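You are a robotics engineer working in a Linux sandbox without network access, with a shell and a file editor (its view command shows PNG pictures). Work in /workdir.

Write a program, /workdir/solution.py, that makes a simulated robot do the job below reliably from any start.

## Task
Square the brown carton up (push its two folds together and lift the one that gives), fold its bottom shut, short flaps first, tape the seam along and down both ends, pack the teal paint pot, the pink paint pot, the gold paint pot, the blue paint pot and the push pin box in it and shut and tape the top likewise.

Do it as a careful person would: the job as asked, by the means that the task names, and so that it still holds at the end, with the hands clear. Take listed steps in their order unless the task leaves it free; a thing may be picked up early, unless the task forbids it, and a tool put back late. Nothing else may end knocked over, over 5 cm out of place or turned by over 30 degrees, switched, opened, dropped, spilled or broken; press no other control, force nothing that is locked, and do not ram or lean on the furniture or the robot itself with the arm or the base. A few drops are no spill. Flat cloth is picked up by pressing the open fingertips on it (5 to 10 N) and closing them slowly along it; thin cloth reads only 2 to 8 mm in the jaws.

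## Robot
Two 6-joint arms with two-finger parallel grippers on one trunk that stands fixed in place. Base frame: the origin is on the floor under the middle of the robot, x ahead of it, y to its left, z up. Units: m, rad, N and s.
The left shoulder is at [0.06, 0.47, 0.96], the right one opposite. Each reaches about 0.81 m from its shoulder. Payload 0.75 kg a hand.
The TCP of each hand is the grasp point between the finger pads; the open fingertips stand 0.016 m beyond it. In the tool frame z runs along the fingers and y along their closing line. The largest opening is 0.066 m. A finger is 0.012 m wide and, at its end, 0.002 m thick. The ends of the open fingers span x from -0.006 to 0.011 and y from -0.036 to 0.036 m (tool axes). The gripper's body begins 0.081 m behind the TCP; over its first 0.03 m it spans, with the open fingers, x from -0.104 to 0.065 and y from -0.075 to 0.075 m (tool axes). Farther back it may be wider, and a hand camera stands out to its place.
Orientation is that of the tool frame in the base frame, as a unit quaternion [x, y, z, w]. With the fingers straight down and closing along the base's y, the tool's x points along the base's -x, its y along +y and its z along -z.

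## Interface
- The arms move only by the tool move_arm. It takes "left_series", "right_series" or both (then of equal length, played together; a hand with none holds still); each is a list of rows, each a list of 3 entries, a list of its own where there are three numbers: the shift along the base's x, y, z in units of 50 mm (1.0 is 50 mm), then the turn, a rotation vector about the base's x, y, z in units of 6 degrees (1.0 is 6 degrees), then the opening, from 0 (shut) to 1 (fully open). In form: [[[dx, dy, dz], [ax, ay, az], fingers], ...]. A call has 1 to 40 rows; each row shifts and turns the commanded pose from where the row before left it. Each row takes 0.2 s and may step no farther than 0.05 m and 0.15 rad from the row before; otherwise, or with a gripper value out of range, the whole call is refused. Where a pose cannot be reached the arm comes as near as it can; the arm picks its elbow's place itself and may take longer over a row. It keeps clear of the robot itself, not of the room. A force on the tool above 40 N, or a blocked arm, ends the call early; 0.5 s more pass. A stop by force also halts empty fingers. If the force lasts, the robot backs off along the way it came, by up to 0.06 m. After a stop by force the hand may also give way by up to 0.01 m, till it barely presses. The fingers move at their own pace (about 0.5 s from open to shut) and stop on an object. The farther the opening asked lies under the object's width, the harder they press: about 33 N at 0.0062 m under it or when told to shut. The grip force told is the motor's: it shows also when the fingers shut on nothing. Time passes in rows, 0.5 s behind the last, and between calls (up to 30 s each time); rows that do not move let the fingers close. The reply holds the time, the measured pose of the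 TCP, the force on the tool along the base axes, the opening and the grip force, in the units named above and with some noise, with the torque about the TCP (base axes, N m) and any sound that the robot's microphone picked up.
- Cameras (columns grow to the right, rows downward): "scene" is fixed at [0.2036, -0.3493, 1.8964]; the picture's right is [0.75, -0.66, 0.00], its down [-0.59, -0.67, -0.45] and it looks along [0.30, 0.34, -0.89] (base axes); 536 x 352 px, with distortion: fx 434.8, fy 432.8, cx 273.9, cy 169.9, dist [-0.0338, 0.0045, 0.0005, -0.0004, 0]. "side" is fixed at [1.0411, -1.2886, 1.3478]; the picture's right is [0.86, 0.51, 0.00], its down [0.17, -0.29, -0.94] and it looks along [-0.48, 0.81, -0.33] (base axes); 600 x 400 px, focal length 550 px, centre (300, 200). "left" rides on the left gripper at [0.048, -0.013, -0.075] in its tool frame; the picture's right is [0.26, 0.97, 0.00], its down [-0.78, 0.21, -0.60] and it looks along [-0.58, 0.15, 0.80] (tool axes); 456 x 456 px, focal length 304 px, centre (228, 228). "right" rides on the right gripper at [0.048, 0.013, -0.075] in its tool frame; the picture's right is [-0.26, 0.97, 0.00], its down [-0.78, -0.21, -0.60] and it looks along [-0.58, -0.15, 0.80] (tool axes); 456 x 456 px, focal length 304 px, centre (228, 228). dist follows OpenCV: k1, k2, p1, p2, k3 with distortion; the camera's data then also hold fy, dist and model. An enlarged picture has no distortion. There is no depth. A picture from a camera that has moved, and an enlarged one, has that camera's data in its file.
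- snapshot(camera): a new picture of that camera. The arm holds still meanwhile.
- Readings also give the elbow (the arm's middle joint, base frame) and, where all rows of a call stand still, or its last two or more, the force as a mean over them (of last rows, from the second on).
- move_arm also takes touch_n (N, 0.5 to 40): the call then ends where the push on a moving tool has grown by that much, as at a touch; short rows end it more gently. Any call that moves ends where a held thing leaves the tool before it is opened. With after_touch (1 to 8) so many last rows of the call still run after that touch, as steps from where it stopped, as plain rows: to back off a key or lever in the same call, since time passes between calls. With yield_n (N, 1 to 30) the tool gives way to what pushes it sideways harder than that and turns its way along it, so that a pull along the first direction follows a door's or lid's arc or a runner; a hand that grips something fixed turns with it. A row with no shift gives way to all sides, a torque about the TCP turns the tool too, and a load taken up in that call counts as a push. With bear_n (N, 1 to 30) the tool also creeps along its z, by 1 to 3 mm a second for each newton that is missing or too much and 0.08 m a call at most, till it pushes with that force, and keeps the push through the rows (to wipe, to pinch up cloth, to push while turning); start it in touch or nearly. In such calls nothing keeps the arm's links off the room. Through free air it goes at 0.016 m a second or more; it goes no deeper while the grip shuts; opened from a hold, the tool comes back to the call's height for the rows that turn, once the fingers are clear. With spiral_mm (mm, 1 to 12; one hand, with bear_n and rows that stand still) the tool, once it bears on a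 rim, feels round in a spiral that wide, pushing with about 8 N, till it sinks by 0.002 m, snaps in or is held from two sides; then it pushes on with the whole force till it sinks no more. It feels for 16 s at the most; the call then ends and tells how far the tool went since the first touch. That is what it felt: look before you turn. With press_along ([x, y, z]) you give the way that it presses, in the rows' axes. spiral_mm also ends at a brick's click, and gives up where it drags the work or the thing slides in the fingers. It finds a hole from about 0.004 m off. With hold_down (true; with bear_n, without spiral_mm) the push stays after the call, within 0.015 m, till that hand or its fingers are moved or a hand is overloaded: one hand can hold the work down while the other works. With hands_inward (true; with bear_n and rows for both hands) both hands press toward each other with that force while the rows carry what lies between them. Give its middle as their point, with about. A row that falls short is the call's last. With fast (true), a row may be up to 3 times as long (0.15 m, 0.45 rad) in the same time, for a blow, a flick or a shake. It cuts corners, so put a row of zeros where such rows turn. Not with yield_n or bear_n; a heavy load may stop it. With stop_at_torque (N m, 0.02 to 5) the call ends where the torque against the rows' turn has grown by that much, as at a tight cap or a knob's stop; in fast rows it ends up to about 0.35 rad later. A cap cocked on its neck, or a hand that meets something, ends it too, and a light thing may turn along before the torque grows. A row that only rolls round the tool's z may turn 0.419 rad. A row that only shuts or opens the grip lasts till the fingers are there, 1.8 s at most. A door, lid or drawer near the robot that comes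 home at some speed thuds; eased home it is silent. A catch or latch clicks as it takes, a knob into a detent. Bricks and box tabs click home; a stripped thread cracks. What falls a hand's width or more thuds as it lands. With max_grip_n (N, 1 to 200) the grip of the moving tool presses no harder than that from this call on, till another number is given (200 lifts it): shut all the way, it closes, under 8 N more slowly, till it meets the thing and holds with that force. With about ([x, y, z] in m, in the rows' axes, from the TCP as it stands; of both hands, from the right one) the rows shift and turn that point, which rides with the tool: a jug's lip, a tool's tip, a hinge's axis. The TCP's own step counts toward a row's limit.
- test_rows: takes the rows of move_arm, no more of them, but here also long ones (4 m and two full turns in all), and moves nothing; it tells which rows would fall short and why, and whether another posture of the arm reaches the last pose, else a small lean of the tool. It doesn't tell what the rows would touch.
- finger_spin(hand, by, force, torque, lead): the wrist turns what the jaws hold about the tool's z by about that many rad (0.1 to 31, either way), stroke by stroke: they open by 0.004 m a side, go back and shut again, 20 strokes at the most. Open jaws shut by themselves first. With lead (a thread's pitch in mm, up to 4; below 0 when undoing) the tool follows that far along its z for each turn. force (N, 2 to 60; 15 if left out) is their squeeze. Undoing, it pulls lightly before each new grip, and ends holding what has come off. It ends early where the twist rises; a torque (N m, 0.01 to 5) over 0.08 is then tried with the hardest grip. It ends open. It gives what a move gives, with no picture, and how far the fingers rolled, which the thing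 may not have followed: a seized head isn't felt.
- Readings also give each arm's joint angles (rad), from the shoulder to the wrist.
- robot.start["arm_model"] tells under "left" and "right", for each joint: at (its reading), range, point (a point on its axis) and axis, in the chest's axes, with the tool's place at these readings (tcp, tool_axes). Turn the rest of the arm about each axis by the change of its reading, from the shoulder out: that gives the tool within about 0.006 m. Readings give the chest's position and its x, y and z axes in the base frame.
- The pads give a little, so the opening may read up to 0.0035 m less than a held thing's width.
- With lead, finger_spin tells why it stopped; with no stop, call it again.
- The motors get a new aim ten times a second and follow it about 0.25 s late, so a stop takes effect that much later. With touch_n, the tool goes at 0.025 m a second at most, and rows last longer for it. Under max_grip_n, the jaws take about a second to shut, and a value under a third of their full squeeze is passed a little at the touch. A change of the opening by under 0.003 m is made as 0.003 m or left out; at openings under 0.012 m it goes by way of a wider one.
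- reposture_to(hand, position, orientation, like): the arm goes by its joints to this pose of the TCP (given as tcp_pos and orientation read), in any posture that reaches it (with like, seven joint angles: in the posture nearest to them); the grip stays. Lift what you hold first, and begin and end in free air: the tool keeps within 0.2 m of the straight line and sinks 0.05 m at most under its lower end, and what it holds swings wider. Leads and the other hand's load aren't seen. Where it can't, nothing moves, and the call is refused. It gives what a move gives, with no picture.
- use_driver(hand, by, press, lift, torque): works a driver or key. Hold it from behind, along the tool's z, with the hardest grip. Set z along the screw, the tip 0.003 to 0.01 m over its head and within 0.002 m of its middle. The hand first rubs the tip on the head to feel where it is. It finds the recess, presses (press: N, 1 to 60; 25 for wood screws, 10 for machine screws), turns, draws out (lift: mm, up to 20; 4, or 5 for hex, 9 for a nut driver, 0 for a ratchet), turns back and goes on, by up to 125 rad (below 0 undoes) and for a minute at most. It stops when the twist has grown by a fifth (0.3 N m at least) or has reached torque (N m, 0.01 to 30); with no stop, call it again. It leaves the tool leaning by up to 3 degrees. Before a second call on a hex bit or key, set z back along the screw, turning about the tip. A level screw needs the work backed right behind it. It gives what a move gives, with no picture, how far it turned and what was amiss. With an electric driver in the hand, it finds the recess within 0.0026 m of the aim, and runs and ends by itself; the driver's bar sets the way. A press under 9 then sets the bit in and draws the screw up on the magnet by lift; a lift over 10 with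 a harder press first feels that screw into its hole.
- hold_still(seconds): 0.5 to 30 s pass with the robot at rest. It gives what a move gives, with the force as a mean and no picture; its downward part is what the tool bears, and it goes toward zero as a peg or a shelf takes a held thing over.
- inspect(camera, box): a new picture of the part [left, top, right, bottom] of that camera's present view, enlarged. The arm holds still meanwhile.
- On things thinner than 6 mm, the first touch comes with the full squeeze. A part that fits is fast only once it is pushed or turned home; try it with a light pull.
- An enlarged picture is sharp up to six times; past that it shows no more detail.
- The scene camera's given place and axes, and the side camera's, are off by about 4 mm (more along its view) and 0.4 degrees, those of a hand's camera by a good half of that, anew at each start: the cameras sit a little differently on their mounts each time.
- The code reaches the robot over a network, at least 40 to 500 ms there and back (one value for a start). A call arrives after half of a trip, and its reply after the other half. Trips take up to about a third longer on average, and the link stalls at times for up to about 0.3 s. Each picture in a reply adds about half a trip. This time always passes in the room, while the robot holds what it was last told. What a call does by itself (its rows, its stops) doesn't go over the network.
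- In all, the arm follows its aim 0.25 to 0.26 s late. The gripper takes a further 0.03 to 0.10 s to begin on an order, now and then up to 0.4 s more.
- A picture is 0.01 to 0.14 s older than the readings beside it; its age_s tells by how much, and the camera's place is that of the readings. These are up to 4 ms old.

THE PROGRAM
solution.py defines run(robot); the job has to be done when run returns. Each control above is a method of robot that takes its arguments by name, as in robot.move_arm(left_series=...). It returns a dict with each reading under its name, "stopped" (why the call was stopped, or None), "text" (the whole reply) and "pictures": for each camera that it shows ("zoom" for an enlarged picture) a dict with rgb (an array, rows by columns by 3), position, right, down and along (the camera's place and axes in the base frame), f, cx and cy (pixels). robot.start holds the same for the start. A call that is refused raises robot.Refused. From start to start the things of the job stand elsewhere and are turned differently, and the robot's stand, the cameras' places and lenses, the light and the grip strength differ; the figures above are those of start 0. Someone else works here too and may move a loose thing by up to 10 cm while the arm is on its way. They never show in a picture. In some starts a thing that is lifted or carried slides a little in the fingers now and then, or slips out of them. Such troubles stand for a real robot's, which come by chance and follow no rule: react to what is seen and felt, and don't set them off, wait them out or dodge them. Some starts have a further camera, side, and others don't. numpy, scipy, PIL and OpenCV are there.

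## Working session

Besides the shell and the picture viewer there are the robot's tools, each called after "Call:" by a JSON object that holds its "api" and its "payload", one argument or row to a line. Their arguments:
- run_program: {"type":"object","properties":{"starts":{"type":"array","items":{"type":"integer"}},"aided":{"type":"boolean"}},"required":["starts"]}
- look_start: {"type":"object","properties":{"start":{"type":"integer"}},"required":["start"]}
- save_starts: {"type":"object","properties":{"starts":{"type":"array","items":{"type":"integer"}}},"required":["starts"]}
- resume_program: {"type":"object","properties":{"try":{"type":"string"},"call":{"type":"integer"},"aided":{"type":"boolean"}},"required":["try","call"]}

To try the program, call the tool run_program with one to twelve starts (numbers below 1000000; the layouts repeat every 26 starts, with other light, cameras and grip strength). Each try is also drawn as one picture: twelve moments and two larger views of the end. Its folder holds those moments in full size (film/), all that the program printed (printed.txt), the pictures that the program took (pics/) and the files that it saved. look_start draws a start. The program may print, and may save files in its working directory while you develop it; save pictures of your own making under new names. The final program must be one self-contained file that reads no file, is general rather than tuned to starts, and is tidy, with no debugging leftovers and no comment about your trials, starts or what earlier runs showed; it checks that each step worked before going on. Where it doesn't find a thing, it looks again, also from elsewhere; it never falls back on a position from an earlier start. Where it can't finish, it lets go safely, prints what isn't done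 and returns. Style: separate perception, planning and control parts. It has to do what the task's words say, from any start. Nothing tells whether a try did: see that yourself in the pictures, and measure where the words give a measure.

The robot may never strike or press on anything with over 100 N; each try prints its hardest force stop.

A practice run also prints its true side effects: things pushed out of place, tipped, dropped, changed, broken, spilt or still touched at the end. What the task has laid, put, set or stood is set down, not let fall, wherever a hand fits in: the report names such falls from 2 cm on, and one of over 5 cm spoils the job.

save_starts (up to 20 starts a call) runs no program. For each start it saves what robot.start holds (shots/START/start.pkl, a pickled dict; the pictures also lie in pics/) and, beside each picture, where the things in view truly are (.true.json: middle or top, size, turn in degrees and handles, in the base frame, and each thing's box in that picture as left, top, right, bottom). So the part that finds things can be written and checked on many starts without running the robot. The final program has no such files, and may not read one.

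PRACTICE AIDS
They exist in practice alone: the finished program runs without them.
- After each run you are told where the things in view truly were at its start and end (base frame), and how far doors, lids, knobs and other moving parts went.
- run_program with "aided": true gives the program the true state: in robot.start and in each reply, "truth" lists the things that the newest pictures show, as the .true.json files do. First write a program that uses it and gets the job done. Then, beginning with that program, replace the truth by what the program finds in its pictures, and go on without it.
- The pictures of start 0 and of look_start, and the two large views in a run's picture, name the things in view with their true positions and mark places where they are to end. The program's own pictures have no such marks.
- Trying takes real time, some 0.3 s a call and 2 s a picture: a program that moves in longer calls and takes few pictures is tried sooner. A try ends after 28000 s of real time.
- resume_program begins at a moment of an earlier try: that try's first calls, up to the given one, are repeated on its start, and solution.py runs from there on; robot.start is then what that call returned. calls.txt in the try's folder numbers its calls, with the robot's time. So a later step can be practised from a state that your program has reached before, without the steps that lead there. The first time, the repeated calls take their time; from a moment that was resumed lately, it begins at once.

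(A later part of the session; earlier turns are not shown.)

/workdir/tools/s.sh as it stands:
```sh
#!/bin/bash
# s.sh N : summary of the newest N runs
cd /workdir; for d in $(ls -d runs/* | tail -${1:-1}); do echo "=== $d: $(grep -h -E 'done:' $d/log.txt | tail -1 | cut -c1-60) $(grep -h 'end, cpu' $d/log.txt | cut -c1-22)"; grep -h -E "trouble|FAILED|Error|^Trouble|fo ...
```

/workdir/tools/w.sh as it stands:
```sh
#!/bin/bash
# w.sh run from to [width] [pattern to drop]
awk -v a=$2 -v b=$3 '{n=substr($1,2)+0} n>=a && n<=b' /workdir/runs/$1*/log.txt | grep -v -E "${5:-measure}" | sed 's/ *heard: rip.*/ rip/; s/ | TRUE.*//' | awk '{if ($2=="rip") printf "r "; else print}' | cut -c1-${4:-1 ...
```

Call:
{"api": "run_program", "payload": {
  "starts": [105,106,107,108,109,110,111,112,113,114,115,116],
  "aided": true
}}

```text
start 105: the program ran to its end; ended at 1081 s after 617 calls; force stops 0; side effects: none; picture: runs/152_start105/film.png
truly, at the start (base frame, m): brown carton middle [0.448, 0.084, 0.742], turned -84.0 degrees; teal paint pot middle [0.639, 0.237, 0.76], turned -64.0 degrees; brown carton inside top [0.406, 0.079, 0.818], turned -84.0 degrees; pink paint pot middle [0.718, 0.362, 0.76], turned -105.0 degrees; gold paint pot middle [0.565, -0.28, 0.76], turned -73.0 degrees; blue paint pot middle [0.672, -0.277, 0.76], turned -100.0 degrees; push pin box middle [0.477, 0.373, 0.757], turned -91.0 degrees; brown carton back bottom flap middle [0.378, -0.074, 0.751], turned to 0.0 degrees (shut 90.0, open 0.0); brown carton right bottom flap middle [0.385, -0.104, 0.744], turned to -0.0 degrees (shut 90.0, open 0.0); brown carton back wall middle [0.464, -0.066, 0.751], turned to 178.0 degrees (shut 90.0, open 0.0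); brown carton right wall middle [0.467, -0.096, 0.744], turned to 2.0 degrees (shut 90.0, open 0.0); brown carton front bottom flap middle [0.362, 0.075, 0.742], turned to 0.0 degrees (shut 90.0, open 0.0); brown carton left bottom flap middle [0.363, 0.105, 0.748], turned to 0.0 degrees (shut 90.0, open 0.0); brown carton back top flap middle [0.55, -0.057, 0.751], turned to 0.0 degrees (shut 90.0, open 0.0); brown carton right top flap middle [0.549, -0.087, 0.744], turned to -0.0 degrees (shut 90.0, open 0.0); brown carton left wall middle [0.445, 0.113, 0.748], turned to 2.0 degrees (shut 90.0, open 0.0)
truly, at the end (base frame, m): brown carton middle [0.393, -0.076, 0.79], turned 180.0 degrees; teal paint pot middle [0.313, -0.032, 0.767], turned 132.0 degrees; brown carton inside top [0.393, 0.001, 0.748], turned 180.0 degrees; pink paint pot middle [0.788, 0.359, 0.76], turned -103.0 degrees; gold paint pot middle [0.565, -0.28, 0.76], turned -73.0 degrees; blue paint pot middle [0.672, -0.277, 0.76], turned -100.0 degrees; push pin box middle [0.477, 0.373, 0.757], turned -91.0 degrees
truly, parts that move: brown carton back bottom flap turns from 90 (shut) to 0 (open) degrees: 0 at the start, -8.7 to 90.3 on the way, 90 at the end; brown carton right bottom flap turns from 90 (shut) to 0 (open) degrees: -0 at the start, -0 to 135.5 on the way, 89.7 at the end; brown carton back wall turns from 90 (shut) to 0 (open) degrees: 178 at the start, 45 to 178 on the way, 90.4 at the end; brown carton right wall turns from 90 (shut) to 0 (open) degrees: 2 at the start, 2 to 135 on the way, 89.6 at the end; brown carton front bottom flap turns from 90 (shut) to 0 (open) degrees: 0 at the start, -4.7 to 90.3 on the way, 90 at the end; brown carton left bottom flap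 turns from 90 (shut) to 0 (open) degrees: 0 at the start, -0.1 to 138.2 on the way, 89.7 at the end; brown carton back top flap turns from 90 (shut) to 0 (open) degrees: 0 at the start, -43.5 to 2.1 on the way, -19.6 at the end; brown carton right top flap turns from 90 (shut) to 0 (open) degrees: -0 at the start, -0 to 1.3 on the way, 0.1 at the end

start 106: the program ran to its end; ended at 2086 s after 1137 calls; force stops 0; side effects: none; picture: runs/152_start106/film.png
truly, at the start (base frame, m): brown carton middle [0.451, 0.098, 0.742], turned -80.0 degrees; teal paint pot middle [0.704, 0.212, 0.76], turned -116.0 degrees; brown carton inside top [0.409, 0.091, 0.818], turned -80.0 degrees; pink paint pot middle [0.598, 0.367, 0.76], turned -60.0 degrees; gold paint pot middle [0.68, -0.13, 0.76], turned -95.0 degrees; blue paint pot middle [0.653, -0.289, 0.76], turned -70.0 degrees; push pin box middle [0.525, 0.275, 0.757], turned -87.0 degrees; brown carton left wall middle [0.445, 0.128, 0.748], turned to 2.0 degrees (shut 90.0, open 0.0); brown carton left top flap middle [0.526, 0.142, 0.748], turned to 0.0 degrees (shut 90.0, open 0.0); brown carton left bottom flap middle [0.364, 0.113, 0.748], turned to 0.0 degrees (shut 90.0, open 0.0); brown carton front top flap middle [0.536, 0.113, 0.742], turned to 0.0 degrees (shut 90.0, open 0.0); brown carton front bottom flap middle [0.366, 0.083, 0.742], turned to 0.0 degrees (shut 90.0, open 0.0)
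truly, at the end (base frame, m): brown carton middle [0.388, -0.118, 0.79], turned 149.0 degrees; teal paint pot middle [0.48, -0.116, 0.767], turned -164.0 degrees; brown carton inside top [0.427, -0.052, 0.748], turned 149.0 degrees; pink paint pot middle [0.342, -0.04, 0.767], turned -179.0 degrees; gold paint pot middle [0.376, 0.018, 0.767], turned -55.0 degrees; blue paint pot middle [0.511, -0.064, 0.767], turned -93.0 degrees; push pin box middle [0.416, -0.056, 0.764], turned 16.0 degrees
truly, parts that move: brown carton left wall turns from 90 (shut) to 0 (open) degrees: 2 at the start, 2 to 135 on the way, 89.9 at the end; brown carton left top flap turns from 90 (shut) to 0 (open) degrees: 0 at the start, -1.3 to 124.3 on the way, 90 at the end; brown carton left bottom flap turns from 90 (shut) to 0 (open) degrees: 0 at the start, -0.3 to 138.1 on the way, 89.7 at the end; brown carton front top flap turns from 90 (shut) to 0 (open) degrees: 0 at the start, -42 to 90.3 on the way, 90.2 at the end; brown carton front bottom flap turns from 90 (shut) to 0 (open) degrees: 0 at the start, -1.2 to 90.3 on the way, 90 at the end; brown carton back bottom flap turns from 90 (shut) to 0 (open) degrees: 0 at the start, -8 to 90.4 on the way, 90 at the end; brown carton back wall turns from 90 (shut) to 0 (open) degrees: 178 at the start, 45 to 178 on the way, 90.1 at the end; brown carton back top flap turns from 90 (shut) to 0 (open) degrees: 0 at the start, -46.1 to 90.3 on the way, 90.3 at the end

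start 107: the program ran to its end; ended at 1725 s after 1001 calls; force stops 0; side effects: none; picture: runs/152_start107/film.png
truly, at the start (base frame, m): brown carton middle [0.438, 0.123, 0.742], turned -117.0 degrees; teal paint pot middle [0.613, 0.225, 0.76], turned -90.0 degrees; brown carton inside top [0.401, 0.143, 0.818], turned -117.0 degrees; pink paint pot middle [0.617, 0.343, 0.76], turned -94.0 degrees; gold paint pot middle [0.48, -0.281, 0.76], turned -126.0 degrees; blue paint pot middle [0.655, -0.269, 0.76], turned -120.0 degrees; push pin box middle [0.441, 0.373, 0.757], turned -86.0 degrees; brown carton right bottom flap middle [0.282, 0.001, 0.744], turned to -0.0 degrees (shut 90.0, open 0.0); brown carton back bottom flap middle [0.293, 0.029, 0.751], turned to 0.0 degrees (shut 90.0, open 0.0); brown carton back wall middle [0.369, -0.01, 0.751], turned to 178.0 degrees (shut 90.0, open 0.0); brown carton back top flap middle [0.446, -0.05, 0.751], turned to 0.0 degrees (shut 90.0, open 0.0); brown carton front bottom flap middle [0.361, 0.163, 0.742], turned to 0.0 degrees (shut 90.0, open 0.0); brown carton left bottom flap middle [0.378, 0.188, 0.748], turned to 0.0 degrees (shut 90.0, open 0.0); brown carton left wall middle [0.452, 0.15, 0.748], turned to 2.0 degrees (shut 90.0, open 0.0); brown carton front top flap middle [0.515, 0.084, 0.742], turned to 0.0 degrees (shut 90.0, open 0.0); brown carton left top flap middle [0.525, 0.112, 0.748], turned to 0.0 degrees (shut 90.0, open 0.0)
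truly, at the end (base frame, m): brown carton middle [0.382, -0.117, 0.79], turned 151.0 degrees; teal paint pot middle [0.454, -0.125, 0.767], turned 43.0 degrees; brown carton inside top [0.419, -0.05, 0.748], turned 151.0 degrees; pink paint pot middle [0.332, -0.055, 0.767], turned 109.0 degrees; gold paint pot middle [0.493, -0.065, 0.767], turned 24.0 degrees; blue paint pot middle [0.361, 0.012, 0.767], turned -64.0 degrees; push pin box middle [0.407, -0.07, 0.764], turned 19.0 degrees; red tape gun middle [0.503, -0.422, 0.769], turned 13.0 degrees
truly, parts that move: brown carton right bottom flap turns from 90 (shut) to 0 (open) degrees: -0 at the start, -0 to 137.3 on the way, 89.7 at the end; brown carton back bottom flap turns from 90 (shut) to 0 (open) degrees: 0 at the start, -12.1 to 90.3 on the way, 90 at the end; brown carton back wall turns from 90 (shut) to 0 (open) degrees: 178 at the start, 45.2 to 178 on the way, 91.3 at the end; brown carton back top flap turns from 90 (shut) to 0 (open) degrees: 0 at the start, -45.8 to 90.3 on the way, 90.3 at the end; brown carton front bottom flap turns from 90 (shut) to 0 (open) degrees: 0 at the start, -2.5 to 90.3 on the way, 90 at the end; brown carton left bottom flap turns from 90 (shut) to 0 (open) degrees: 0 at the start, -0.6 to 137.3 on the way, 89.7 at the end; brown carton left wall turns from 90 (shut) to 0 (open) degrees: 2 at the start, 2 to 134.8 on the way, 88.7 at the end; brown carton front top flap turns from 90 (shut) to 0 (open) degrees: 0 at the start, -45 to 90.3 on the way, 90.2 at the end

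start 108: the program ran to its end; ended at 1737 s after 979 calls; force stops 0; side effects: none; picture: runs/152_start108/film.png
truly, at the start (base frame, m): brown carton middle [0.463, 0.092, 0.742], turned -93.0 degrees; teal paint pot middle [0.59, 0.215, 0.76], turned -79.0 degrees; brown carton inside top [0.421, 0.095, 0.818], turned -93.0 degrees; pink paint pot middle [0.61, 0.322, 0.76], turned -102.0 degrees; gold paint pot middle [0.499, -0.312, 0.76], turned -84.0 degrees; blue paint pot middle [0.743, -0.344, 0.76], turned -105.0 degrees; push pin box middle [0.463, 0.29, 0.757], turned -90.0 degrees; brown carton left wall middle [0.464, 0.123, 0.748], turned to 2.0 degrees (shut 90.0, open 0.0); brown carton right bottom flap middle [0.372, -0.083, 0.744], turned to -0.0 degrees (shut 90.0, open 0.0); brown carton back bottom flap middle [0.369, -0.053, 0.751], turned to 0.0 degrees (shut 90.0, open 0.0); brown carton left bottom flap middle [0.382, 0.127, 0.748], turned to 0.0 degrees (shut 90.0, open 0.0); brown carton left top flap middle [0.547, 0.118, 0.748], turned to 0.0 degrees (shut 90.0, open 0.0); brown carton back wall middle [0.455, -0.057, 0.751], turned to 178.0 degrees (shut 90.0, open 0.0); brown carton front bottom flap middle [0.377, 0.097, 0.742], turned to 0.0 degrees (shut 90.0, open 0.0); brown carton front top flap middle [0.549, 0.088, 0.742], turned to 0.0 degrees (shut 90.0, open 0.0); brown carton back top flap middle [0.542, -0.062, 0.751], turned to 0.0 degrees (shut 90.0, open 0.0)
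truly, at the end (base frame, m): brown carton middle [0.395, -0.124, 0.79], turned 151.0 degrees; teal paint pot middle [0.344, -0.053, 0.767], turned 28.0 degrees; brown carton inside top [0.431, -0.057, 0.748], turned 151.0 degrees; pink paint pot middle [0.481, -0.127, 0.767], turned 145.0 degrees; gold paint pot middle [0.516, -0.06, 0.767], turned -115.0 degrees; blue paint pot middle [0.379, 0.019, 0.767], turned -30.0 degrees; push pin box middle [0.419, -0.065, 0.764], turned 18.0 degrees; red tape gun middle [0.51, -0.485, 0.769], turned 14.0 degrees
truly, parts that move: brown carton left wall turns from 90 (shut) to 0 (open) degrees: 2 at the start, 2 to 133.3 on the way, 88.1 at the end; brown carton right bottom flap turns from 90 (shut) to 0 (open) degrees: -0 at the start, -0 to 136.8 on the way, 89.7 at the end; brown carton back bottom flap turns from 90 (shut) to 0 (open) degrees: 0 at the start, -6.5 to 90.3 on the way, 90 at the end; brown carton left bottom flap turns from 90 (shut) to 0 (open) degrees: 0 at the start, -0.2 to 137 on the way, 89.7 at the end; brown carton left top flap turns from 90 (shut) to 0 (open) degrees: 0 at the start, -1.3 to 125.1 on the way, 90 at the end; brown carton back wall turns from 90 (shut) to 0 (open) degrees: 178 at the start, 46.7 to 178 on the way, 91.9 at the end; brown carton front bottom flap turns from 90 (shut) to 0 (open) degrees: 0 at the start, -3.1 to 90.3 on the way, 90 at the end; brown carton front top flap turns from 90 (shut) to 0 (open) degrees: 0 at the start, -46.6 to 90.3 on the way, 90.2 at the end

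start 109: the program ran to its end; ended at 1832 s after 1029 calls; force stops 1, the hardest at 40 N; side effects: none; picture: runs/152_start109/film.png
truly, at the start (base frame, m): brown carton middle [0.475, 0.01, 0.742], turned -105.0 degrees; teal paint pot middle [0.555, 0.215, 0.76], turned -73.0 degrees; brown carton inside top [0.434, 0.021, 0.818], turned -105.0 degrees; pink paint pot middle [0.674, 0.346, 0.76], turned -45.0 degrees; gold paint pot middle [0.657, -0.217, 0.76], turned -73.0 degrees; blue paint pot middle [0.7, -0.296, 0.76], turned -94.0 degrees; push pin box middle [0.381, 0.287, 0.757], turned -58.0 degrees; brown carton left bottom flap middle [0.404, 0.061, 0.748], turned to 0.0 degrees (shut 90.0, open 0.0); brown carton front bottom flap middle [0.392, 0.033, 0.742], turned to 0.0 degrees (shut 90.0, open 0.0); brown carton left wall middle [0.483, 0.039, 0.748], turned to 2.0 degrees (shut 90.0, open 0.0); red tape gun middle [0.551, -0.427, 0.769], turned 3.0 degrees; brown carton left top flap middle [0.562, 0.017, 0.748], turned to 0.0 degrees (shut 90.0, open 0.0); brown carton front top flap middle [0.558, -0.013, 0.742], turned to 0.0 degrees (shut 90.0, open 0.0); brown carton back bottom flap middle [0.352, -0.111, 0.751], turned to 0.0 degrees (shut 90.0, open 0.0)
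truly, at the end (base frame, m): brown carton middle [0.36, -0.112, 0.79], turned 147.0 degrees; teal paint pot middle [0.438, -0.097, 0.767], turned 117.0 degrees; brown carton inside top [0.402, -0.047, 0.748], turned 147.0 degrees; pink paint pot middle [0.317, -0.036, 0.767], turned 159.0 degrees; gold paint pot middle [0.47, -0.04, 0.767], turned -69.0 degrees; blue paint pot middle [0.351, 0.023, 0.767], turned -20.0 degrees; push pin box middle [0.388, -0.047, 0.763], turned 1.0 degrees; red tape gun middle [0.547, -0.439, 0.769], turned 14.0 degrees
truly, parts that move: brown carton left bottom flap turns from 90 (shut) to 0 (open) degrees: 0 at the start, -0.1 to 138.1 on the way, 89.7 at the end; brown carton front bottom flap turns from 90 (shut) to 0 (open) degrees: 0 at the start, -3.5 to 90.3 on the way, 90 at the end; brown carton left wall turns from 90 (shut) to 0 (open) degrees: 2 at the start, 2 to 135 on the way, 88.3 at the end; brown carton left top flap turns from 90 (shut) to 0 (open) degrees: 0 at the start, -1.3 to 126.5 on the way, 90 at the end; brown carton front top flap turns from 90 (shut) to 0 (open) degrees: 0 at the start, -49.2 to 90.3 on the way, 90.2 at the end; brown carton back bottom flap turns from 90 (shut) to 0 (open) degrees: 0 at the start, -12.4 to 90.4 on the way, 90 at the end; brown carton back wall turns from 90 (shut) to 0 (open) degrees: 178 at the start, 45 to 178 on the way, 91.7 at the end; brown carton back top flap turns from 90 (shut) to 0 (open) degrees: 0 at the start, -45.8 to 90.3 on the way, 90.3 at the end

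start 110: the program ran to its end; ended at 1572 s after 980 calls; force stops 0; side effects: none; picture: runs/152_start110/film.png
truly, at the start (base frame, m): brown carton middle [0.481, -0.009, 0.742], turned -92.0 degrees; teal paint pot middle [0.594, 0.271, 0.76], turned -104.0 degrees; brown carton inside top [0.439, -0.007, 0.818], turned -92.0 degrees; pink paint pot middle [0.601, 0.401, 0.76], turned -66.0 degrees; gold paint pot middle [0.676, -0.211, 0.76], turned -90.0 degrees; blue paint pot middle [0.732, -0.319, 0.76], turned -137.0 degrees; push pin box middle [0.409, 0.262, 0.757], turned -84.0 degrees; brown carton left bottom flap middle [0.4, 0.025, 0.748], turned to 0.0 degrees (shut 90.0, open 0.0); brown carton front bottom flap middle [0.395, -0.005, 0.742], turned to 0.0 degrees (shut 90.0, open 0.0); brown carton left wall middle [0.482, 0.021, 0.748], turned to 2.0 degrees (shut 90.0, open 0.0); brown carton left top flap middle [0.565, 0.018, 0.748], turned to 0.0 degrees (shut 90.0, open 0.0); red tape gun middle [0.499, -0.398, 0.769], turned 0.0 degrees; brown carton front top flap middle [0.567, -0.012, 0.742], turned to 0.0 degrees (shut 90.0, open 0.0); brown carton back bottom flap middle [0.389, -0.155, 0.751], turned to 0.0 degrees (shut 90.0, open 0.0)
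truly, at the end (base frame, m): brown carton middle [0.388, -0.122, 0.79], turned 148.0 degrees; teal paint pot middle [0.343, -0.043, 0.767], turned 46.0 degrees; brown carton inside top [0.429, -0.057, 0.748], turned 148.0 degrees; pink paint pot middle [0.477, -0.128, 0.767], turned 176.0 degrees; gold paint pot middle [0.513, -0.07, 0.767], turned -96.0 degrees; blue paint pot middle [0.378, 0.014, 0.767], turned -74.0 degrees; push pin box middle [0.422, -0.062, 0.764], turned 16.0 degrees; red tape gun middle [0.5, -0.408, 0.769], turned -13.0 degrees
truly, parts that move: brown carton left bottom flap turns from 90 (shut) to 0 (open) degrees: 0 at the start, -1.4 to 137.5 on the way, 89.7 at the end; brown carton front bottom flap turns from 90 (shut) to 0 (open) degrees: 0 at the start, -5.1 to 90.3 on the way, 90 at the end; brown carton left wall turns from 90 (shut) to 0 (open) degrees: 2 at the start, 2 to 134.6 on the way, 89 at the end; brown carton left top flap turns from 90 (shut) to 0 (open) degrees: 0 at the start, -1.3 to 126 on the way, 90 at the end; brown carton front top flap turns from 90 (shut) to 0 (open) degrees: 0 at the start, -46.4 to 90.3 on the way, 90.2 at the end; brown carton back bottom flap turns from 90 (shut) to 0 (open) degrees: 0 at the start, -7.4 to 90.3 on the way, 90 at the end; brown carton back wall turns from 90 (shut) to 0 (open) degrees: 178 at the start, 45.4 to 178 on the way, 91 at the end; brown carton back top flap turns from 90 (shut) to 0 (open) degrees: 0 at the start, -46.7 to 90.3 on the way, 90.3 at the end

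start 111: the program ran to its end; ended at 1649 s after 1020 calls; force stops 0; side effects: none; picture: runs/152_start111/film.png
truly, at the start (base frame, m): brown carton middle [0.363, 0.058, 0.742], turned -65.0 degrees; teal paint pot middle [0.653, 0.152, 0.76], turned -71.0 degrees; brown carton inside top [0.325, 0.04, 0.818], turned -65.0 degrees; pink paint pot middle [0.523, 0.237, 0.76], turned -78.0 degrees; gold paint pot middle [0.421, -0.302, 0.76], turned -77.0 degrees; blue paint pot middle [0.449, -0.403, 0.76], turned -111.0 degrees; push pin box middle [0.353, 0.25, 0.757], turned -105.0 degrees; brown carton back bottom flap middle [0.349, -0.114, 0.751], turned to 0.0 degrees (shut 90.0, open 0.0); brown carton right bottom flap middle [0.365, -0.14, 0.744], turned to -0.0 degrees (shut 90.0, open 0.0); brown carton back wall middle [0.427, -0.078, 0.751], turned to 178.0 degrees (shut 90.0, open 0.0); brown carton right wall middle [0.44, -0.105, 0.744], turned to 2.0 degrees (shut 90.0, open 0.0); brown carton left wall middle [0.35, 0.085, 0.748], turned to 2.0 degrees (shut 90.0, open 0.0); brown carton left bottom flap middle [0.275, 0.05, 0.748], turned to 0.0 degrees (shut 90.0, open 0.0); brown carton left top flap middle [0.425, 0.12, 0.748], turned to 0.0 degrees (shut 90.0, open 0.0); brown carton front bottom flap middle [0.285, 0.021, 0.742], turned to 0.0 degrees (shut 90.0, open 0.0); brown carton front top flap middle [0.441, 0.095, 0.742], turned to 0.0 degrees (shut 90.0, open 0.0)
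truly, at the end (base frame, m): brown carton middle [0.393, -0.118, 0.79], turned 150.0 degrees; teal paint pot middle [0.343, -0.043, 0.767], turned 99.0 degrees; brown carton inside top [0.431, -0.051, 0.748], turned 150.0 degrees; pink paint pot middle [0.48, -0.121, 0.767], turned 173.0 degrees; gold paint pot middle [0.515, -0.057, 0.767], turned -134.0 degrees; blue paint pot middle [0.375, 0.018, 0.767], turned 92.0 degrees; push pin box middle [0.424, -0.058, 0.764], turned 7.0 degrees; red tape gun middle [0.435, -0.527, 0.769], turned 4.0 degrees
truly, parts that move: brown carton back bottom flap turns from 90 (shut) to 0 (open) degrees: 0 at the start, -12.6 to 90.3 on the way, 90 at the end; brown carton right bottom flap turns from 90 (shut) to 0 (open) degrees: -0 at the start, -0.1 to 136.6 on the way, 89.7 at the end; brown carton back wall turns from 90 (shut) to 0 (open) degrees: 178 at the start, 46.9 to 178 on the way, 91.9 at the end; brown carton right wall turns from 90 (shut) to 0 (open) degrees: 2 at the start, 2 to 133.1 on the way, 88.1 at the end; brown carton left wall turns from 90 (shut) to 0 (open) degrees: 2 at the start, 2 to 133.1 on the way, 88.1 at the end; brown carton left bottom flap turns from 90 (shut) to 0 (open) degrees: 0 at the start, -0.2 to 136.9 on the way, 89.7 at the end; brown carton left top flap turns from 90 (shut) to 0 (open) degrees: 0 at the start, -1.3 to 126.3 on the way, 89.9 at the end; brown carton front bottom flap turns from 90 (shut) to 0 (open) degrees: 0 at the start, -3.5 to 90.3 on the way, 90 at the end

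start 112: the program ran to its end; ended at 1649 s after 970 calls; force stops 0; side effects: none; picture: runs/152_start112/film.png
truly, at the start (base frame, m): teal paint pot middle [0.48, 0.229, 0.76], turned -52.0 degrees; brown carton inside top [0.291, 0.054, 0.818], turned -77.0 degrees; pink paint pot middle [0.498, 0.382, 0.76], turned -85.0 degrees; gold paint pot middle [0.692, -0.212, 0.76], turned -76.0 degrees; blue paint pot middle [0.683, -0.313, 0.76], turned -72.0 degrees; push pin box middle [0.267, 0.233, 0.757], turned -80.0 degrees; brown carton left top flap middle [0.405, 0.111, 0.748], turned to 0.0 degrees (shut 90.0, open 0.0); brown carton front top flap middle [0.416, 0.083, 0.742], turned to 0.0 degrees (shut 90.0, open 0.0); carton leaflet middle [0.724, 0.112, 0.873], turned -93.0 degrees; brown carton left wall middle [0.325, 0.093, 0.748], turned to 2.0 degrees (shut 90.0, open 0.0); red tape gun middle [0.381, -0.377, 0.769], turned 8.0 degrees; brown carton left bottom flap middle [0.245, 0.074, 0.748], turned to 0.0 degrees (shut 90.0, open 0.0); brown carton front bottom flap middle [0.248, 0.044, 0.742], turned to 0.0 degrees (shut 90.0, open 0.0)
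truly, at the end (base frame, m): brown carton middle [0.383, -0.125, 0.79], turned 148.0 degrees; teal paint pot middle [0.458, -0.141, 0.767], turned -172.0 degrees; brown carton inside top [0.424, -0.06, 0.748], turned 148.0 degrees; pink paint pot middle [0.333, -0.061, 0.767], turned 102.0 degrees; gold paint pot middle [0.368, 0.002, 0.767], turned -3.0 degrees; blue paint pot middle [0.5, -0.078, 0.767], turned -61.0 degrees; push pin box middle [0.412, -0.081, 0.764], turned 16.0 degrees; red tape gun middle [0.385, -0.381, 0.769], turned 23.0 degrees
truly, parts that move: brown carton left top flap turns from 90 (shut) to 0 (open) degrees: 0 at the start, -1.3 to 126.3 on the way, 90 at the end; brown carton front top flap turns from 90 (shut) to 0 (open) degrees: 0 at the start, -41.2 to 90.3 on the way, 90.2 at the end; brown carton left wall turns from 90 (shut) to 0 (open) degrees: 2 at the start, 2 to 135 on the way, 88.6 at the end; brown carton left bottom flap turns from 90 (shut) to 0 (open) degrees: 0 at the start, -0.9 to 136.9 on the way, 89.7 at the end; brown carton front bottom flap turns from 90 (shut) to 0 (open) degrees: 0 at the start, -0.9 to 90.3 on the way, 90 at the end; brown carton back wall turns from 90 (shut) to 0 (open) degrees: 178 at the start, 45 to 178 on the way, 91.4 at the end; brown carton back top flap turns from 90 (shut) to 0 (open) degrees: 0 at the start, -50.1 to 90.3 on the way, 90.3 at the end; brown carton right wall turns from 90 (shut) to 0 (open) degrees: 2 at the start, 2 to 135 on the way, 88.6 at the end

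start 113: the program ran to its end; ended at 1800 s after 1063 calls; force stops 0; side effects: none; picture: runs/152_start113/film.png
truly, at the start (base frame, m): brown carton middle [0.424, -0.008, 0.742], turned -77.0 degrees; teal paint pot middle [0.545, 0.219, 0.76], turned -93.0 degrees; brown carton inside top [0.383, -0.017, 0.818], turned -77.0 degrees; pink paint pot middle [0.543, 0.321, 0.76], turned -101.0 degrees; gold paint pot middle [0.512, -0.285, 0.76], turned -104.0 degrees; blue paint pot middle [0.664, -0.3, 0.76], turned -113.0 degrees; push pin box middle [0.404, 0.224, 0.757], turned -107.0 degrees; brown carton back bottom flap middle [0.373, -0.173, 0.751], turned to 0.0 degrees (shut 90.0, open 0.0); brown carton front bottom flap middle [0.34, -0.027, 0.742], turned to 0.0 degrees (shut 90.0, open 0.0); brown carton back wall middle [0.457, -0.154, 0.751], turned to 178.0 degrees (shut 90.0, open 0.0); brown carton left bottom flap middle [0.337, 0.003, 0.748], turned to 0.0 degrees (shut 90.0, open 0.0); brown carton left wall middle [0.418, 0.021, 0.748], turned to 2.0 degrees (shut 90.0, open 0.0); brown carton left top flap middle [0.498, 0.039, 0.748], turned to 0.0 degrees (shut 90.0, open 0.0); brown carton back top flap middle [0.541, -0.135, 0.751], turned to 0.0 degrees (shut 90.0, open 0.0); brown carton front top flap middle [0.509, 0.011, 0.742], turned to 0.0 degrees (shut 90.0, open 0.0); red tape gun middle [0.472, -0.459, 0.769], turned 4.0 degrees
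truly, at the end (base frame, m): brown carton middle [0.386, -0.125, 0.79], turned 148.0 degrees; teal paint pot middle [0.351, -0.045, 0.767], turned 67.0 degrees; brown carton inside top [0.427, -0.06, 0.748], turned 148.0 degrees; pink paint pot middle [0.471, -0.117, 0.767], turned 147.0 degrees; gold paint pot middle [0.38, 0.011, 0.767], turned 61.0 degrees; blue paint pot middle [0.506, -0.067, 0.767], turned -109.0 degrees; push pin box middle [0.412, -0.083, 0.764], turned -165.0 degrees; red tape gun middle [0.479, -0.464, 0.769], turned 15.0 degrees
truly, parts that move: brown carton back bottom flap turns from 90 (shut) to 0 (open) degrees: 0 at the start, -8.8 to 90.3 on the way, 90 at the end; brown carton front bottom flap turns from 90 (shut) to 0 (open) degrees: 0 at the start, -5.1 to 90.3 on the way, 90 at the end; brown carton back wall turns from 90 (shut) to 0 (open) degrees: 178 at the start, 45.6 to 178 on the way, 91.1 at the end; brown carton left bottom flap turns from 90 (shut) to 0 (open) degrees: 0 at the start, -0.3 to 137.7 on the way, 89.7 at the end; brown carton left wall turns from 90 (shut) to 0 (open) degrees: 2 at the start, 2 to 134.4 on the way, 88.9 at the end; brown carton left top flap turns from 90 (shut) to 0 (open) degrees: 0 at the start, -1.3 to 125.6 on the way, 90 at the end; brown carton back top flap turns from 90 (shut) to 0 (open) degrees: 0 at the start, -40.4 to 90.4 on the way, 90.3 at the end; brown carton front top flap turns from 90 (shut) to 0 (open) degrees: 0 at the start, -50.2 to 90.3 on the way, 90.2 at the end

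start 114: the program ran to its end; ended at 1697 s after 1055 calls; force stops 0; side effects: none; picture: runs/152_start114/film.png
truly, at the start (base frame, m): brown carton middle [0.408, 0.011, 0.742], turned -97.0 degrees; teal paint pot middle [0.546, 0.214, 0.76], turned -110.0 degrees; brown carton inside top [0.367, 0.016, 0.818], turned -97.0 degrees; pink paint pot middle [0.649, 0.245, 0.76], turned -65.0 degrees; gold paint pot middle [0.518, -0.315, 0.76], turned -121.0 degrees; blue paint pot middle [0.67, -0.34, 0.76], turned -121.0 degrees; push pin box middle [0.367, 0.255, 0.757], turned -108.0 degrees; brown carton back wall middle [0.389, -0.138, 0.751], turned to 178.0 degrees (shut 90.0, open 0.0); brown carton right wall middle [0.386, -0.168, 0.744], turned to 2.0 degrees (shut 90.0, open 0.0); brown carton back bottom flap middle [0.304, -0.127, 0.751], turned to 0.0 degrees (shut 90.0, open 0.0); brown carton back top flap middle [0.475, -0.149, 0.751], turned to 0.0 degrees (shut 90.0, open 0.0); brown carton right bottom flap middle [0.304, -0.158, 0.744], turned to -0.0 degrees (shut 90.0, open 0.0); brown carton right top flap middle [0.467, -0.178, 0.744], turned to -0.0 degrees (shut 90.0, open 0.0); brown carton front bottom flap middle [0.323, 0.022, 0.742], turned to 0.0 degrees (shut 90.0, open 0.0); brown carton left wall middle [0.412, 0.041, 0.748], turned to 2.0 degrees (shut 90.0, open 0.0); brown carton front top flap middle [0.494, 0.0, 0.742], turned to 0.0 degrees (shut 90.0, open 0.0)
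truly, at the end (base frame, m): brown carton middle [0.384, -0.124, 0.79], turned 148.0 degrees; teal paint pot middle [0.341, -0.042, 0.767], turned 8.0 degrees; brown carton inside top [0.426, -0.059, 0.748], turned 148.0 degrees; pink paint pot middle [0.473, -0.13, 0.767], turned 170.0 degrees; gold paint pot middle [0.508, -0.073, 0.767], turned 3.0 degrees; blue paint pot middle [0.375, 0.015, 0.767], turned -47.0 degrees; push pin box middle [0.419, -0.068, 0.764], turned 4.0 degrees; red tape gun middle [0.464, -0.456, 0.769], turned 17.0 degrees
truly, parts that move: brown carton back wall turns from 90 (shut) to 0 (open) degrees: 178 at the start, 45.7 to 178 on the way, 91.7 at the end; brown carton right wall turns from 90 (shut) to 0 (open) degrees: 2 at the start, 2 to 134.3 on the way, 88.3 at the end; brown carton back bottom flap turns from 90 (shut) to 0 (open) degrees: 0 at the start, -9.3 to 90.3 on the way, 90 at the end; brown carton back top flap turns from 90 (shut) to 0 (open) degrees: 0 at the start, -42.4 to 90.3 on the way, 90.3 at the end; brown carton right bottom flap turns from 90 (shut) to 0 (open) degrees: -0 at the start, -0.2 to 136.7 on the way, 89.7 at the end; brown carton right top flap turns from 90 (shut) to 0 (open) degrees: -0 at the start, -0 to 130.2 on the way, 90 at the end; brown carton front bottom flap turns from 90 (shut) to 0 (open) degrees: 0 at the start, -1.8 to 90.3 on the way, 90 at the end; brown carton left wall turns from 90 (shut) to 0 (open) degrees: 2 at the start, 2 to 134.3 on the way, 88.3 at the end

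start 115: the program ran to its end; ended at 2947 s after 1359 calls; force stops 0; side effects: none; picture: runs/152_start115/film.png
truly, at the start (base frame, m): brown carton middle [0.475, 0.103, 0.742], turned -114.0 degrees; teal paint pot middle [0.639, 0.226, 0.76], turned -95.0 degrees; brown carton inside top [0.437, 0.12, 0.818], turned -114.0 degrees; pink paint pot middle [0.696, 0.321, 0.76], turned -73.0 degrees; gold paint pot middle [0.643, -0.222, 0.76], turned -96.0 degrees; blue paint pot middle [0.589, -0.3, 0.76], turned -108.0 degrees; push pin box middle [0.5, 0.282, 0.757], turned -117.0 degrees; brown carton left bottom flap middle [0.412, 0.164, 0.748], turned to 0.0 degrees (shut 90.0, open 0.0); brown carton left wall middle [0.487, 0.131, 0.748], turned to 2.0 degrees (shut 90.0, open 0.0); brown carton front bottom flap middle [0.396, 0.138, 0.742], turned to 0.0 degrees (shut 90.0, open 0.0); brown carton left top flap middle [0.563, 0.098, 0.748], turned to 0.0 degrees (shut 90.0, open 0.0); red tape gun middle [0.48, -0.43, 0.769], turned 9.0 degrees; brown carton front top flap middle [0.554, 0.068, 0.742], turned to 0.0 degrees (shut 90.0, open 0.0); brown carton back bottom flap middle [0.336, 0.001, 0.751], turned to 0.0 degrees (shut 90.0, open 0.0); brown carton back wall middle [0.415, -0.034, 0.751], turned to 178.0 degrees (shut 90.0, open 0.0)
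truly, at the end (base frame, m): brown carton middle [0.524, -0.181, 0.79], turned 171.0 degrees; teal paint pot middle [0.453, -0.131, 0.767], turned 88.0 degrees; brown carton inside top [0.537, -0.106, 0.748], turned 171.0 degrees; pink paint pot middle [0.609, -0.15, 0.767], turned -128.0 degrees; gold paint pot middle [0.461, -0.056, 0.767], turned -86.0 degrees; blue paint pot middle [0.618, -0.079, 0.767], turned -56.0 degrees; push pin box middle [0.529, -0.114, 0.764], turned -141.0 degrees; red tape gun middle [0.509, -0.452, 0.769], turned -9.0 degrees; paint cup middle [0.1, 0.91, 0.783], turned 65.0 degrees
truly, parts that move: brown carton left bottom flap turns from 90 (shut) to 0 (open) degrees: 0 at the start, -0.2 to 137 on the way, 89.7 at the end; brown carton left wall turns from 90 (shut) to 0 (open) degrees: 2 at the start, 2 to 133.5 on the way, 88.1 at the end; brown carton front bottom flap turns from 90 (shut) to 0 (open) degrees: 0 at the start, -2.8 to 90.3 on the way, 89.9 at the end; brown carton left top flap turns from 90 (shut) to 0 (open) degrees: 0 at the start, -1.3 to 123.3 on the way, 89.7 at the end; brown carton front top flap turns from 90 (shut) to 0 (open) degrees: 0 at the start, -48.7 to 90.3 on the way, 89.8 at the end; brown carton back bottom flap turns from 90 (shut) to 0 (open) degrees: 0 at the start, -10.7 to 90.3 on the way, 89.9 at the end; brown carton back wall turns from 90 (shut) to 0 (open) degrees: 178 at the start, 46.5 to 178 on the way, 91.9 at the end; brown carton back top flap turns from 90 (shut) to 0 (open) degrees: 0 at the start, -43.8 to 90.3 on the way, 89.5 at the end

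start 116: the program ran to its end; ended at 460 s after 187 calls; force stops 0; side effects: none; picture: runs/152_start116/film.png
truly, at the start (base frame, m): brown carton middle [0.426, 0.006, 0.742], turned -86.0 degrees; teal paint pot middle [0.507, 0.253, 0.76], turned -64.0 degrees; brown carton inside top [0.384, 0.003, 0.818], turned -86.0 degrees; pink paint pot middle [0.592, 0.363, 0.76], turned -87.0 degrees; gold paint pot middle [0.694, -0.236, 0.76], turned -105.0 degrees; blue paint pot middle [0.654, -0.324, 0.76], turned -105.0 degrees; push pin box middle [0.383, 0.262, 0.757], turned -58.0 degrees; brown carton back bottom flap middle [0.351, -0.15, 0.751], turned to 0.0 degrees (shut 90.0, open 0.0); brown carton back wall middle [0.437, -0.143, 0.751], turned to 178.0 degrees (shut 90.0, open 0.0); brown carton front bottom flap middle [0.34, 0.0, 0.742], turned to 0.0 degrees (shut 90.0, open 0.0); brown carton left bottom flap middle [0.341, 0.03, 0.748], turned to 0.0 degrees (shut 90.0, open 0.0); brown carton left wall middle [0.424, 0.037, 0.748], turned to 2.0 degrees (shut 90.0, open 0.0); brown carton back top flap middle [0.523, -0.136, 0.751], turned to 0.0 degrees (shut 90.0, open 0.0); brown carton left top flap middle [0.506, 0.043, 0.748], turned to 0.0 degrees (shut 90.0, open 0.0); brown carton front top flap middle [0.512, 0.013, 0.742], turned to 0.0 degrees (shut 90.0, open 0.0); red tape gun middle [0.438, -0.404, 0.769], turned 6.0 degrees
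truly, at the end (base frame, m): brown carton middle [0.329, -0.077, 0.864], turned -29.0 degrees; teal paint pot middle [0.485, 0.4, 0.76], turned -64.0 degrees; brown carton inside top [0.367, -0.01, 0.906], turned -29.0 degrees; pink paint pot middle [0.592, 0.363, 0.76], turned -87.0 degrees; gold paint pot middle [0.694, -0.236, 0.76], turned -105.0 degrees; blue paint pot middle [0.654, -0.324, 0.76], turned -105.0 degrees; push pin box middle [0.338, 0.351, 0.757], turned -57.0 degrees; red tape gun middle [0.438, -0.404, 0.769], turned 6.0 degrees
truly, parts that move: brown carton back bottom flap turns from 90 (shut) to 0 (open) degrees: 0 at the start, -13.6 to 0.2 on the way, -10.3 at the end; brown carton back wall turns from 90 (shut) to 0 (open) degrees: 178 at the start, 57.4 to 178 on the way, 102.6 at the end; brown carton front bottom flap turns from 90 (shut) to 0 (open) degrees: 0 at the start, -1.8 to 11.9 on the way, -1.2 at the end; brown carton left bottom flap turns from 90 (shut) to 0 (open) degrees: 0 at the start, -14.3 to 0 on the way, -1.4 at the end; brown carton left wall turns from 90 (shut) to 0 (open) degrees: 2 at the start, 2 to 122.6 on the way, 77.4 at the end; brown carton back top flap turns from 90 (shut) to 0 (open) degrees: 0 at the start, -1.1 to 2 on the way, 1 at the end; brown carton left top flap turns from 90 (shut) to 0 (open) degrees: 0 at the start, -1.3 to 0 on the way, -1.3 at the end; brown carton front top flap turns from 90 (shut) to 0 (open) degrees: 0 at the start, 0 to 0.8 on the way, 0.8 at the end
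```

```bash
cd /workdir; tools/s.sh 12 150 14
```

```text
=== runs/152_start105: #463 done: turning the carton over cpu 2 #617 end, cpu 69.2 TRU
#5 > search carton | TRUE 
#541 trouble with packing the pink paint pot: the pink paint pot has been moved
#555 trouble with packing the pink paint pot: the pink paint pot cannot be moved
#569 trouble with packing the pink paint pot: the pink paint pot cannot be moved
#583 trouble with packing the pink paint pot: the pink paint pot cannot be moved
#597 trouble with packing the pink paint pot: the pink paint pot cannot be moved
#610 FAILED packing Traceback (most recent call last):
=== runs/152_start106: #1137 done: tidying up cpu 0 #1137 end, cpu 77.1 TR
#5 > search carton | TRUE 
#422 tape_holds left False
#422 trouble with taping the seam: the tape does not lie all along the seam and down both ends
=== runs/152_start107: #1001 done: tidying up cpu 0 #1001 end, cpu 63.0 TR
#5 > search carton | TRUE 
=== runs/152_start108: #979 done: tidying up cpu 0 #979 end, cpu 62.0 TRU
#5 > search carton | TRUE 
=== runs/152_start109: #1029 done: tidying up cpu 0 #1029 end, cpu 72.9 TR
#5 > search carton | TRUE 
#32 > search tape gun | TRUE 
#784     stopped in row 6 (right hand): the force on the tool passed its limit at 40 N (the readings are from after the stop); the commanded pose is n
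#786 trouble with folding the long flaps: stopped in row 6 (right hand): the force on the tool passed its limit at 40 N (the readings are from after t
=== runs/152_start110: #980 done: tidying up cpu 0 #980 end, cpu 59.6 TRU
#5 > search carton | TRUE 
=== runs/152_start111: #1020 done: tidying up cpu 0 #1020 end, cpu 61.8 TR
#5 > search carton | TRUE 
=== runs/152_start112: #970 done: tidying up cpu 0 #970 end, cpu 71.2 TRU
#5 > search carton | TRUE 
=== runs/152_start113: #1063 done: tidying up cpu 0 #1063 end, cpu 71.5 TR
#5 > search carton | TRUE 
#859     heard: thud 
=== runs/152_start114: #1055 done: tidying up cpu 0 #1055 end, cpu 69.5 TR
#5 > search carton | TRUE 
#32 > search tape gun | TRUE 
=== runs/152_start115: #859 done: folding the top shut cpu 8 #1359 end, cpu 135.3 T
#5 > search carton | TRUE 
#619 trouble with packing the gold paint pot: stopped in row 4 (right hand): the held thing left the tool; the commanded pose is now the measured one
#1028 tape_holds left False
#1028 trouble with taping the seam: the tape does not lie all along the seam and down both ends
#1059 trouble with moving the carton: the carton is no longer between the hands
#1088 trouble with moving the carton: the carton is no longer between the hands
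#1119 trouble with moving the carton: the carton is no longer between the hands
#1134 trouble with taping the seam: moving the carton did not work
#1164 trouble with moving the carton: the carton is no longer between the hands
#1193 trouble with moving the carton: the carton is no longer between the hands
#1221 trouble with moving the carton: the carton is no longer between the hands
#1236 trouble with taping the seam: moving the carton did not work
#1265 trouble with moving the carton: the carton is no longer between the hands
#1294 trouble with moving the carton: the carton is no longer between the hands
=== runs/152_start116: #37 done: finding the things cpu 7 #187 end, cpu 31.7 TRU
#5 > search carton | TRUE 
#34 > search tape gun | TRUE 
#133 trouble with standing the carton up: the carton is not as it should be
#166 trouble with bending the carton square: the carton is not as it should be
#180 FAILED squaring the carton up Traceback (most recent call last):
```

```bash
cd /workdir; tools/w.sh 152_start105 528 570 170 drive | head -40; grep -n "def grasp" -B1 -A48 src/f_steps.py | head -90
```

```text
#534    measure share 0.93 of 29 EST teal paint pot 315.2 -28.3 748.9 yaw -164.8 TRUE ([0.313, -0.032, 0.767], 132.0, 0, True)
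#534 > put_in pink paint pot
#536    measure share 1.00 of 38 EST pink paint pot 720.1 366.4 741.5 yaw 0.0 TRUE ([0.718, 0.362, 0.76], -105.0, 0, True)
#541    measure share 0.00 of 38 EST pink paint pot 720.1 366.3 741.5 yaw 0.0 TRUE ([0.788, 0.359, 0.76], -103.0, 0, True)
#541    measure share 1.00 of 36 EST pink paint pot 787.2 364.5 741.5 yaw 0.0 TRUE ([0.788, 0.359, 0.76], -103.0, 0, True)
#541 trouble with packing the pink paint pot: the pink paint pot has been moved
#541 > back_off 
#548 > take_stock 
#554 stock EST corner 89.7 bT=-19 bB=90 fT=-22 fB=90 lB=90 rT=1 rB=90 front 395.3 -70.8 791.2 yaw 180.0
#554 > put_in pink paint pot
#554 > shift_item pink paint pot 
#555 trouble with packing the pink paint pot: the pink paint pot cannot be moved
#555 > back_off 
#562 > take_stock 
#568 stock EST corner 89.6 bT=-19 bB=90 fT=-23 fB=90 lB=90 rB=90 front 395.2 -70.1 791.2 yaw 179.8
#568 > put_in pink paint pot
#568 > shift_item pink paint pot 
#569 trouble with packing the pink paint pot: the pink paint pot cannot be moved
#569 > back_off 
42-
43:def grasp(thing, lean, azimuth):
44-    """The tool's pose at the sides of a pot or the pin box, with the fingers leant toward an azimuth."""
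45-    height = 0.029 if thing.name == PINS else 0.034
46-    return Pose(thing.pose.p + UP * height, tool_axes(leaning(heading(azimuth), lean), heading(azimuth + np.pi / 2)))
47-
48-
49:def grasp_ways(thing, lean):
50-    for azimuth in thing.pose.yaw + (np.radians((-90, 90)) if thing.name == PINS else degrees(0, 360, 15)):
51-        grip = grasp(thing, lean, azimuth)
52-        yield 0, [backed(grip, 0.075), grip]
53-
54-
55-def free_spots(thing, hand, obstacles, keep_clear):
56-    """Places on the table, nearest first, where a thing is out of the way and can be taken from straight above."""
57-    spots = level_grid((0.33, -0.62), (0.62, 0.62), thing.pose.p[2], 0.025).reshape(-1, 3)
58-    middles = spots + UP * 0.02
59-    reach = np.linalg.norm((spots - SHOULDER[hand])[:, :2], axis=1)
60-    spots = spots[(reach < 0.56) & (Boxes(obstacles).distance(middles).min(1) > 0.075)
61-                  & (Boxes(keep_clear).distance(middles).min(1) > 0.05)]
62-    return spots[np.linalg.norm(spots - thing.pose.p, axis=1).argsort()]
63-
64-
65-def shifting_ways(thing, grip, spots, obstacles):
66-    """Ways to carry a thing from where it is gripped to one of some spots: just clear of the table where they are free."""
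67-    lines = thing.pose.p + UP * 0.02 + (spots - thing.pose.p) * np.linspace(0.2, 1, 12)[:, None, None]
68-    free = Boxes(obstacles).distance(lines).min((0, 2)) > 0.04
69-    for lift, chosen in ((0.009, spots[free][:25]), (0.048, spots[:10])):
70-        for spot, angle in itertools.product(chosen, np.radians((0, -35, 35, -70, 70))):
71-            end = grip.turned(UP * angle, thing.pose.p).shifted(spot - thing.pose.p)
72-            cost = np.linalg.norm(spot - thing.pose.p) * 4 + abs(angle) / 4 + lift * 30
73-            yield cost, [grip.shifted(UP * lift), end.shifted(UP * lift), end, backed(end, 0.06)]
74-
75-
76-def setting_ways(spots, hold):
77-    """Ways to set a held thing down on one of some spots."""
78-    for (rank, spot), yaw in itertools.product(enumerate(spots), degrees(0, 360, 30)):
79-        down = Pose.on_level(*spot, yaw) @ hold.inverse()
80-        yield rank / 12, [down.shifted(UP * 0.06), down, backed(down, 0.06)]
81-
82-
83-def sliding_ways(carton, goal, hand):
84-    """Ways to press on the flat carton and to take it along to its goal."""
85-    start = carton.wall_frame("front")
86-    spot = vec(-0.055 if hand == "left" else 0.2, BOARD, 0)
87-    gap = start.gap_to(goal.wall_frame("front"))
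88-    for cost, axes in pokes():
89-        poses = [fingertips(start.moved(gap * share)(spot), axes) for share in np.linspace(0, 1, 5)]
90-        yield cost, [poses[0].shifted(UP * 0.1)] + poses + [poses[-1].shifted(UP * 0.05)]
91-
92-
93-def fold_way(carton, hand, slant):
94-    """A hand's way at its fold of the flat carton: above it, beside it, then against it at each angle of SQUARING."""
95-    front = carton.wall_frame("front")
96-    across, foot = front.R[:, 0], front.p - UP * BOARD
97-    inward, poses = across if hand == "left" else -across, []
```

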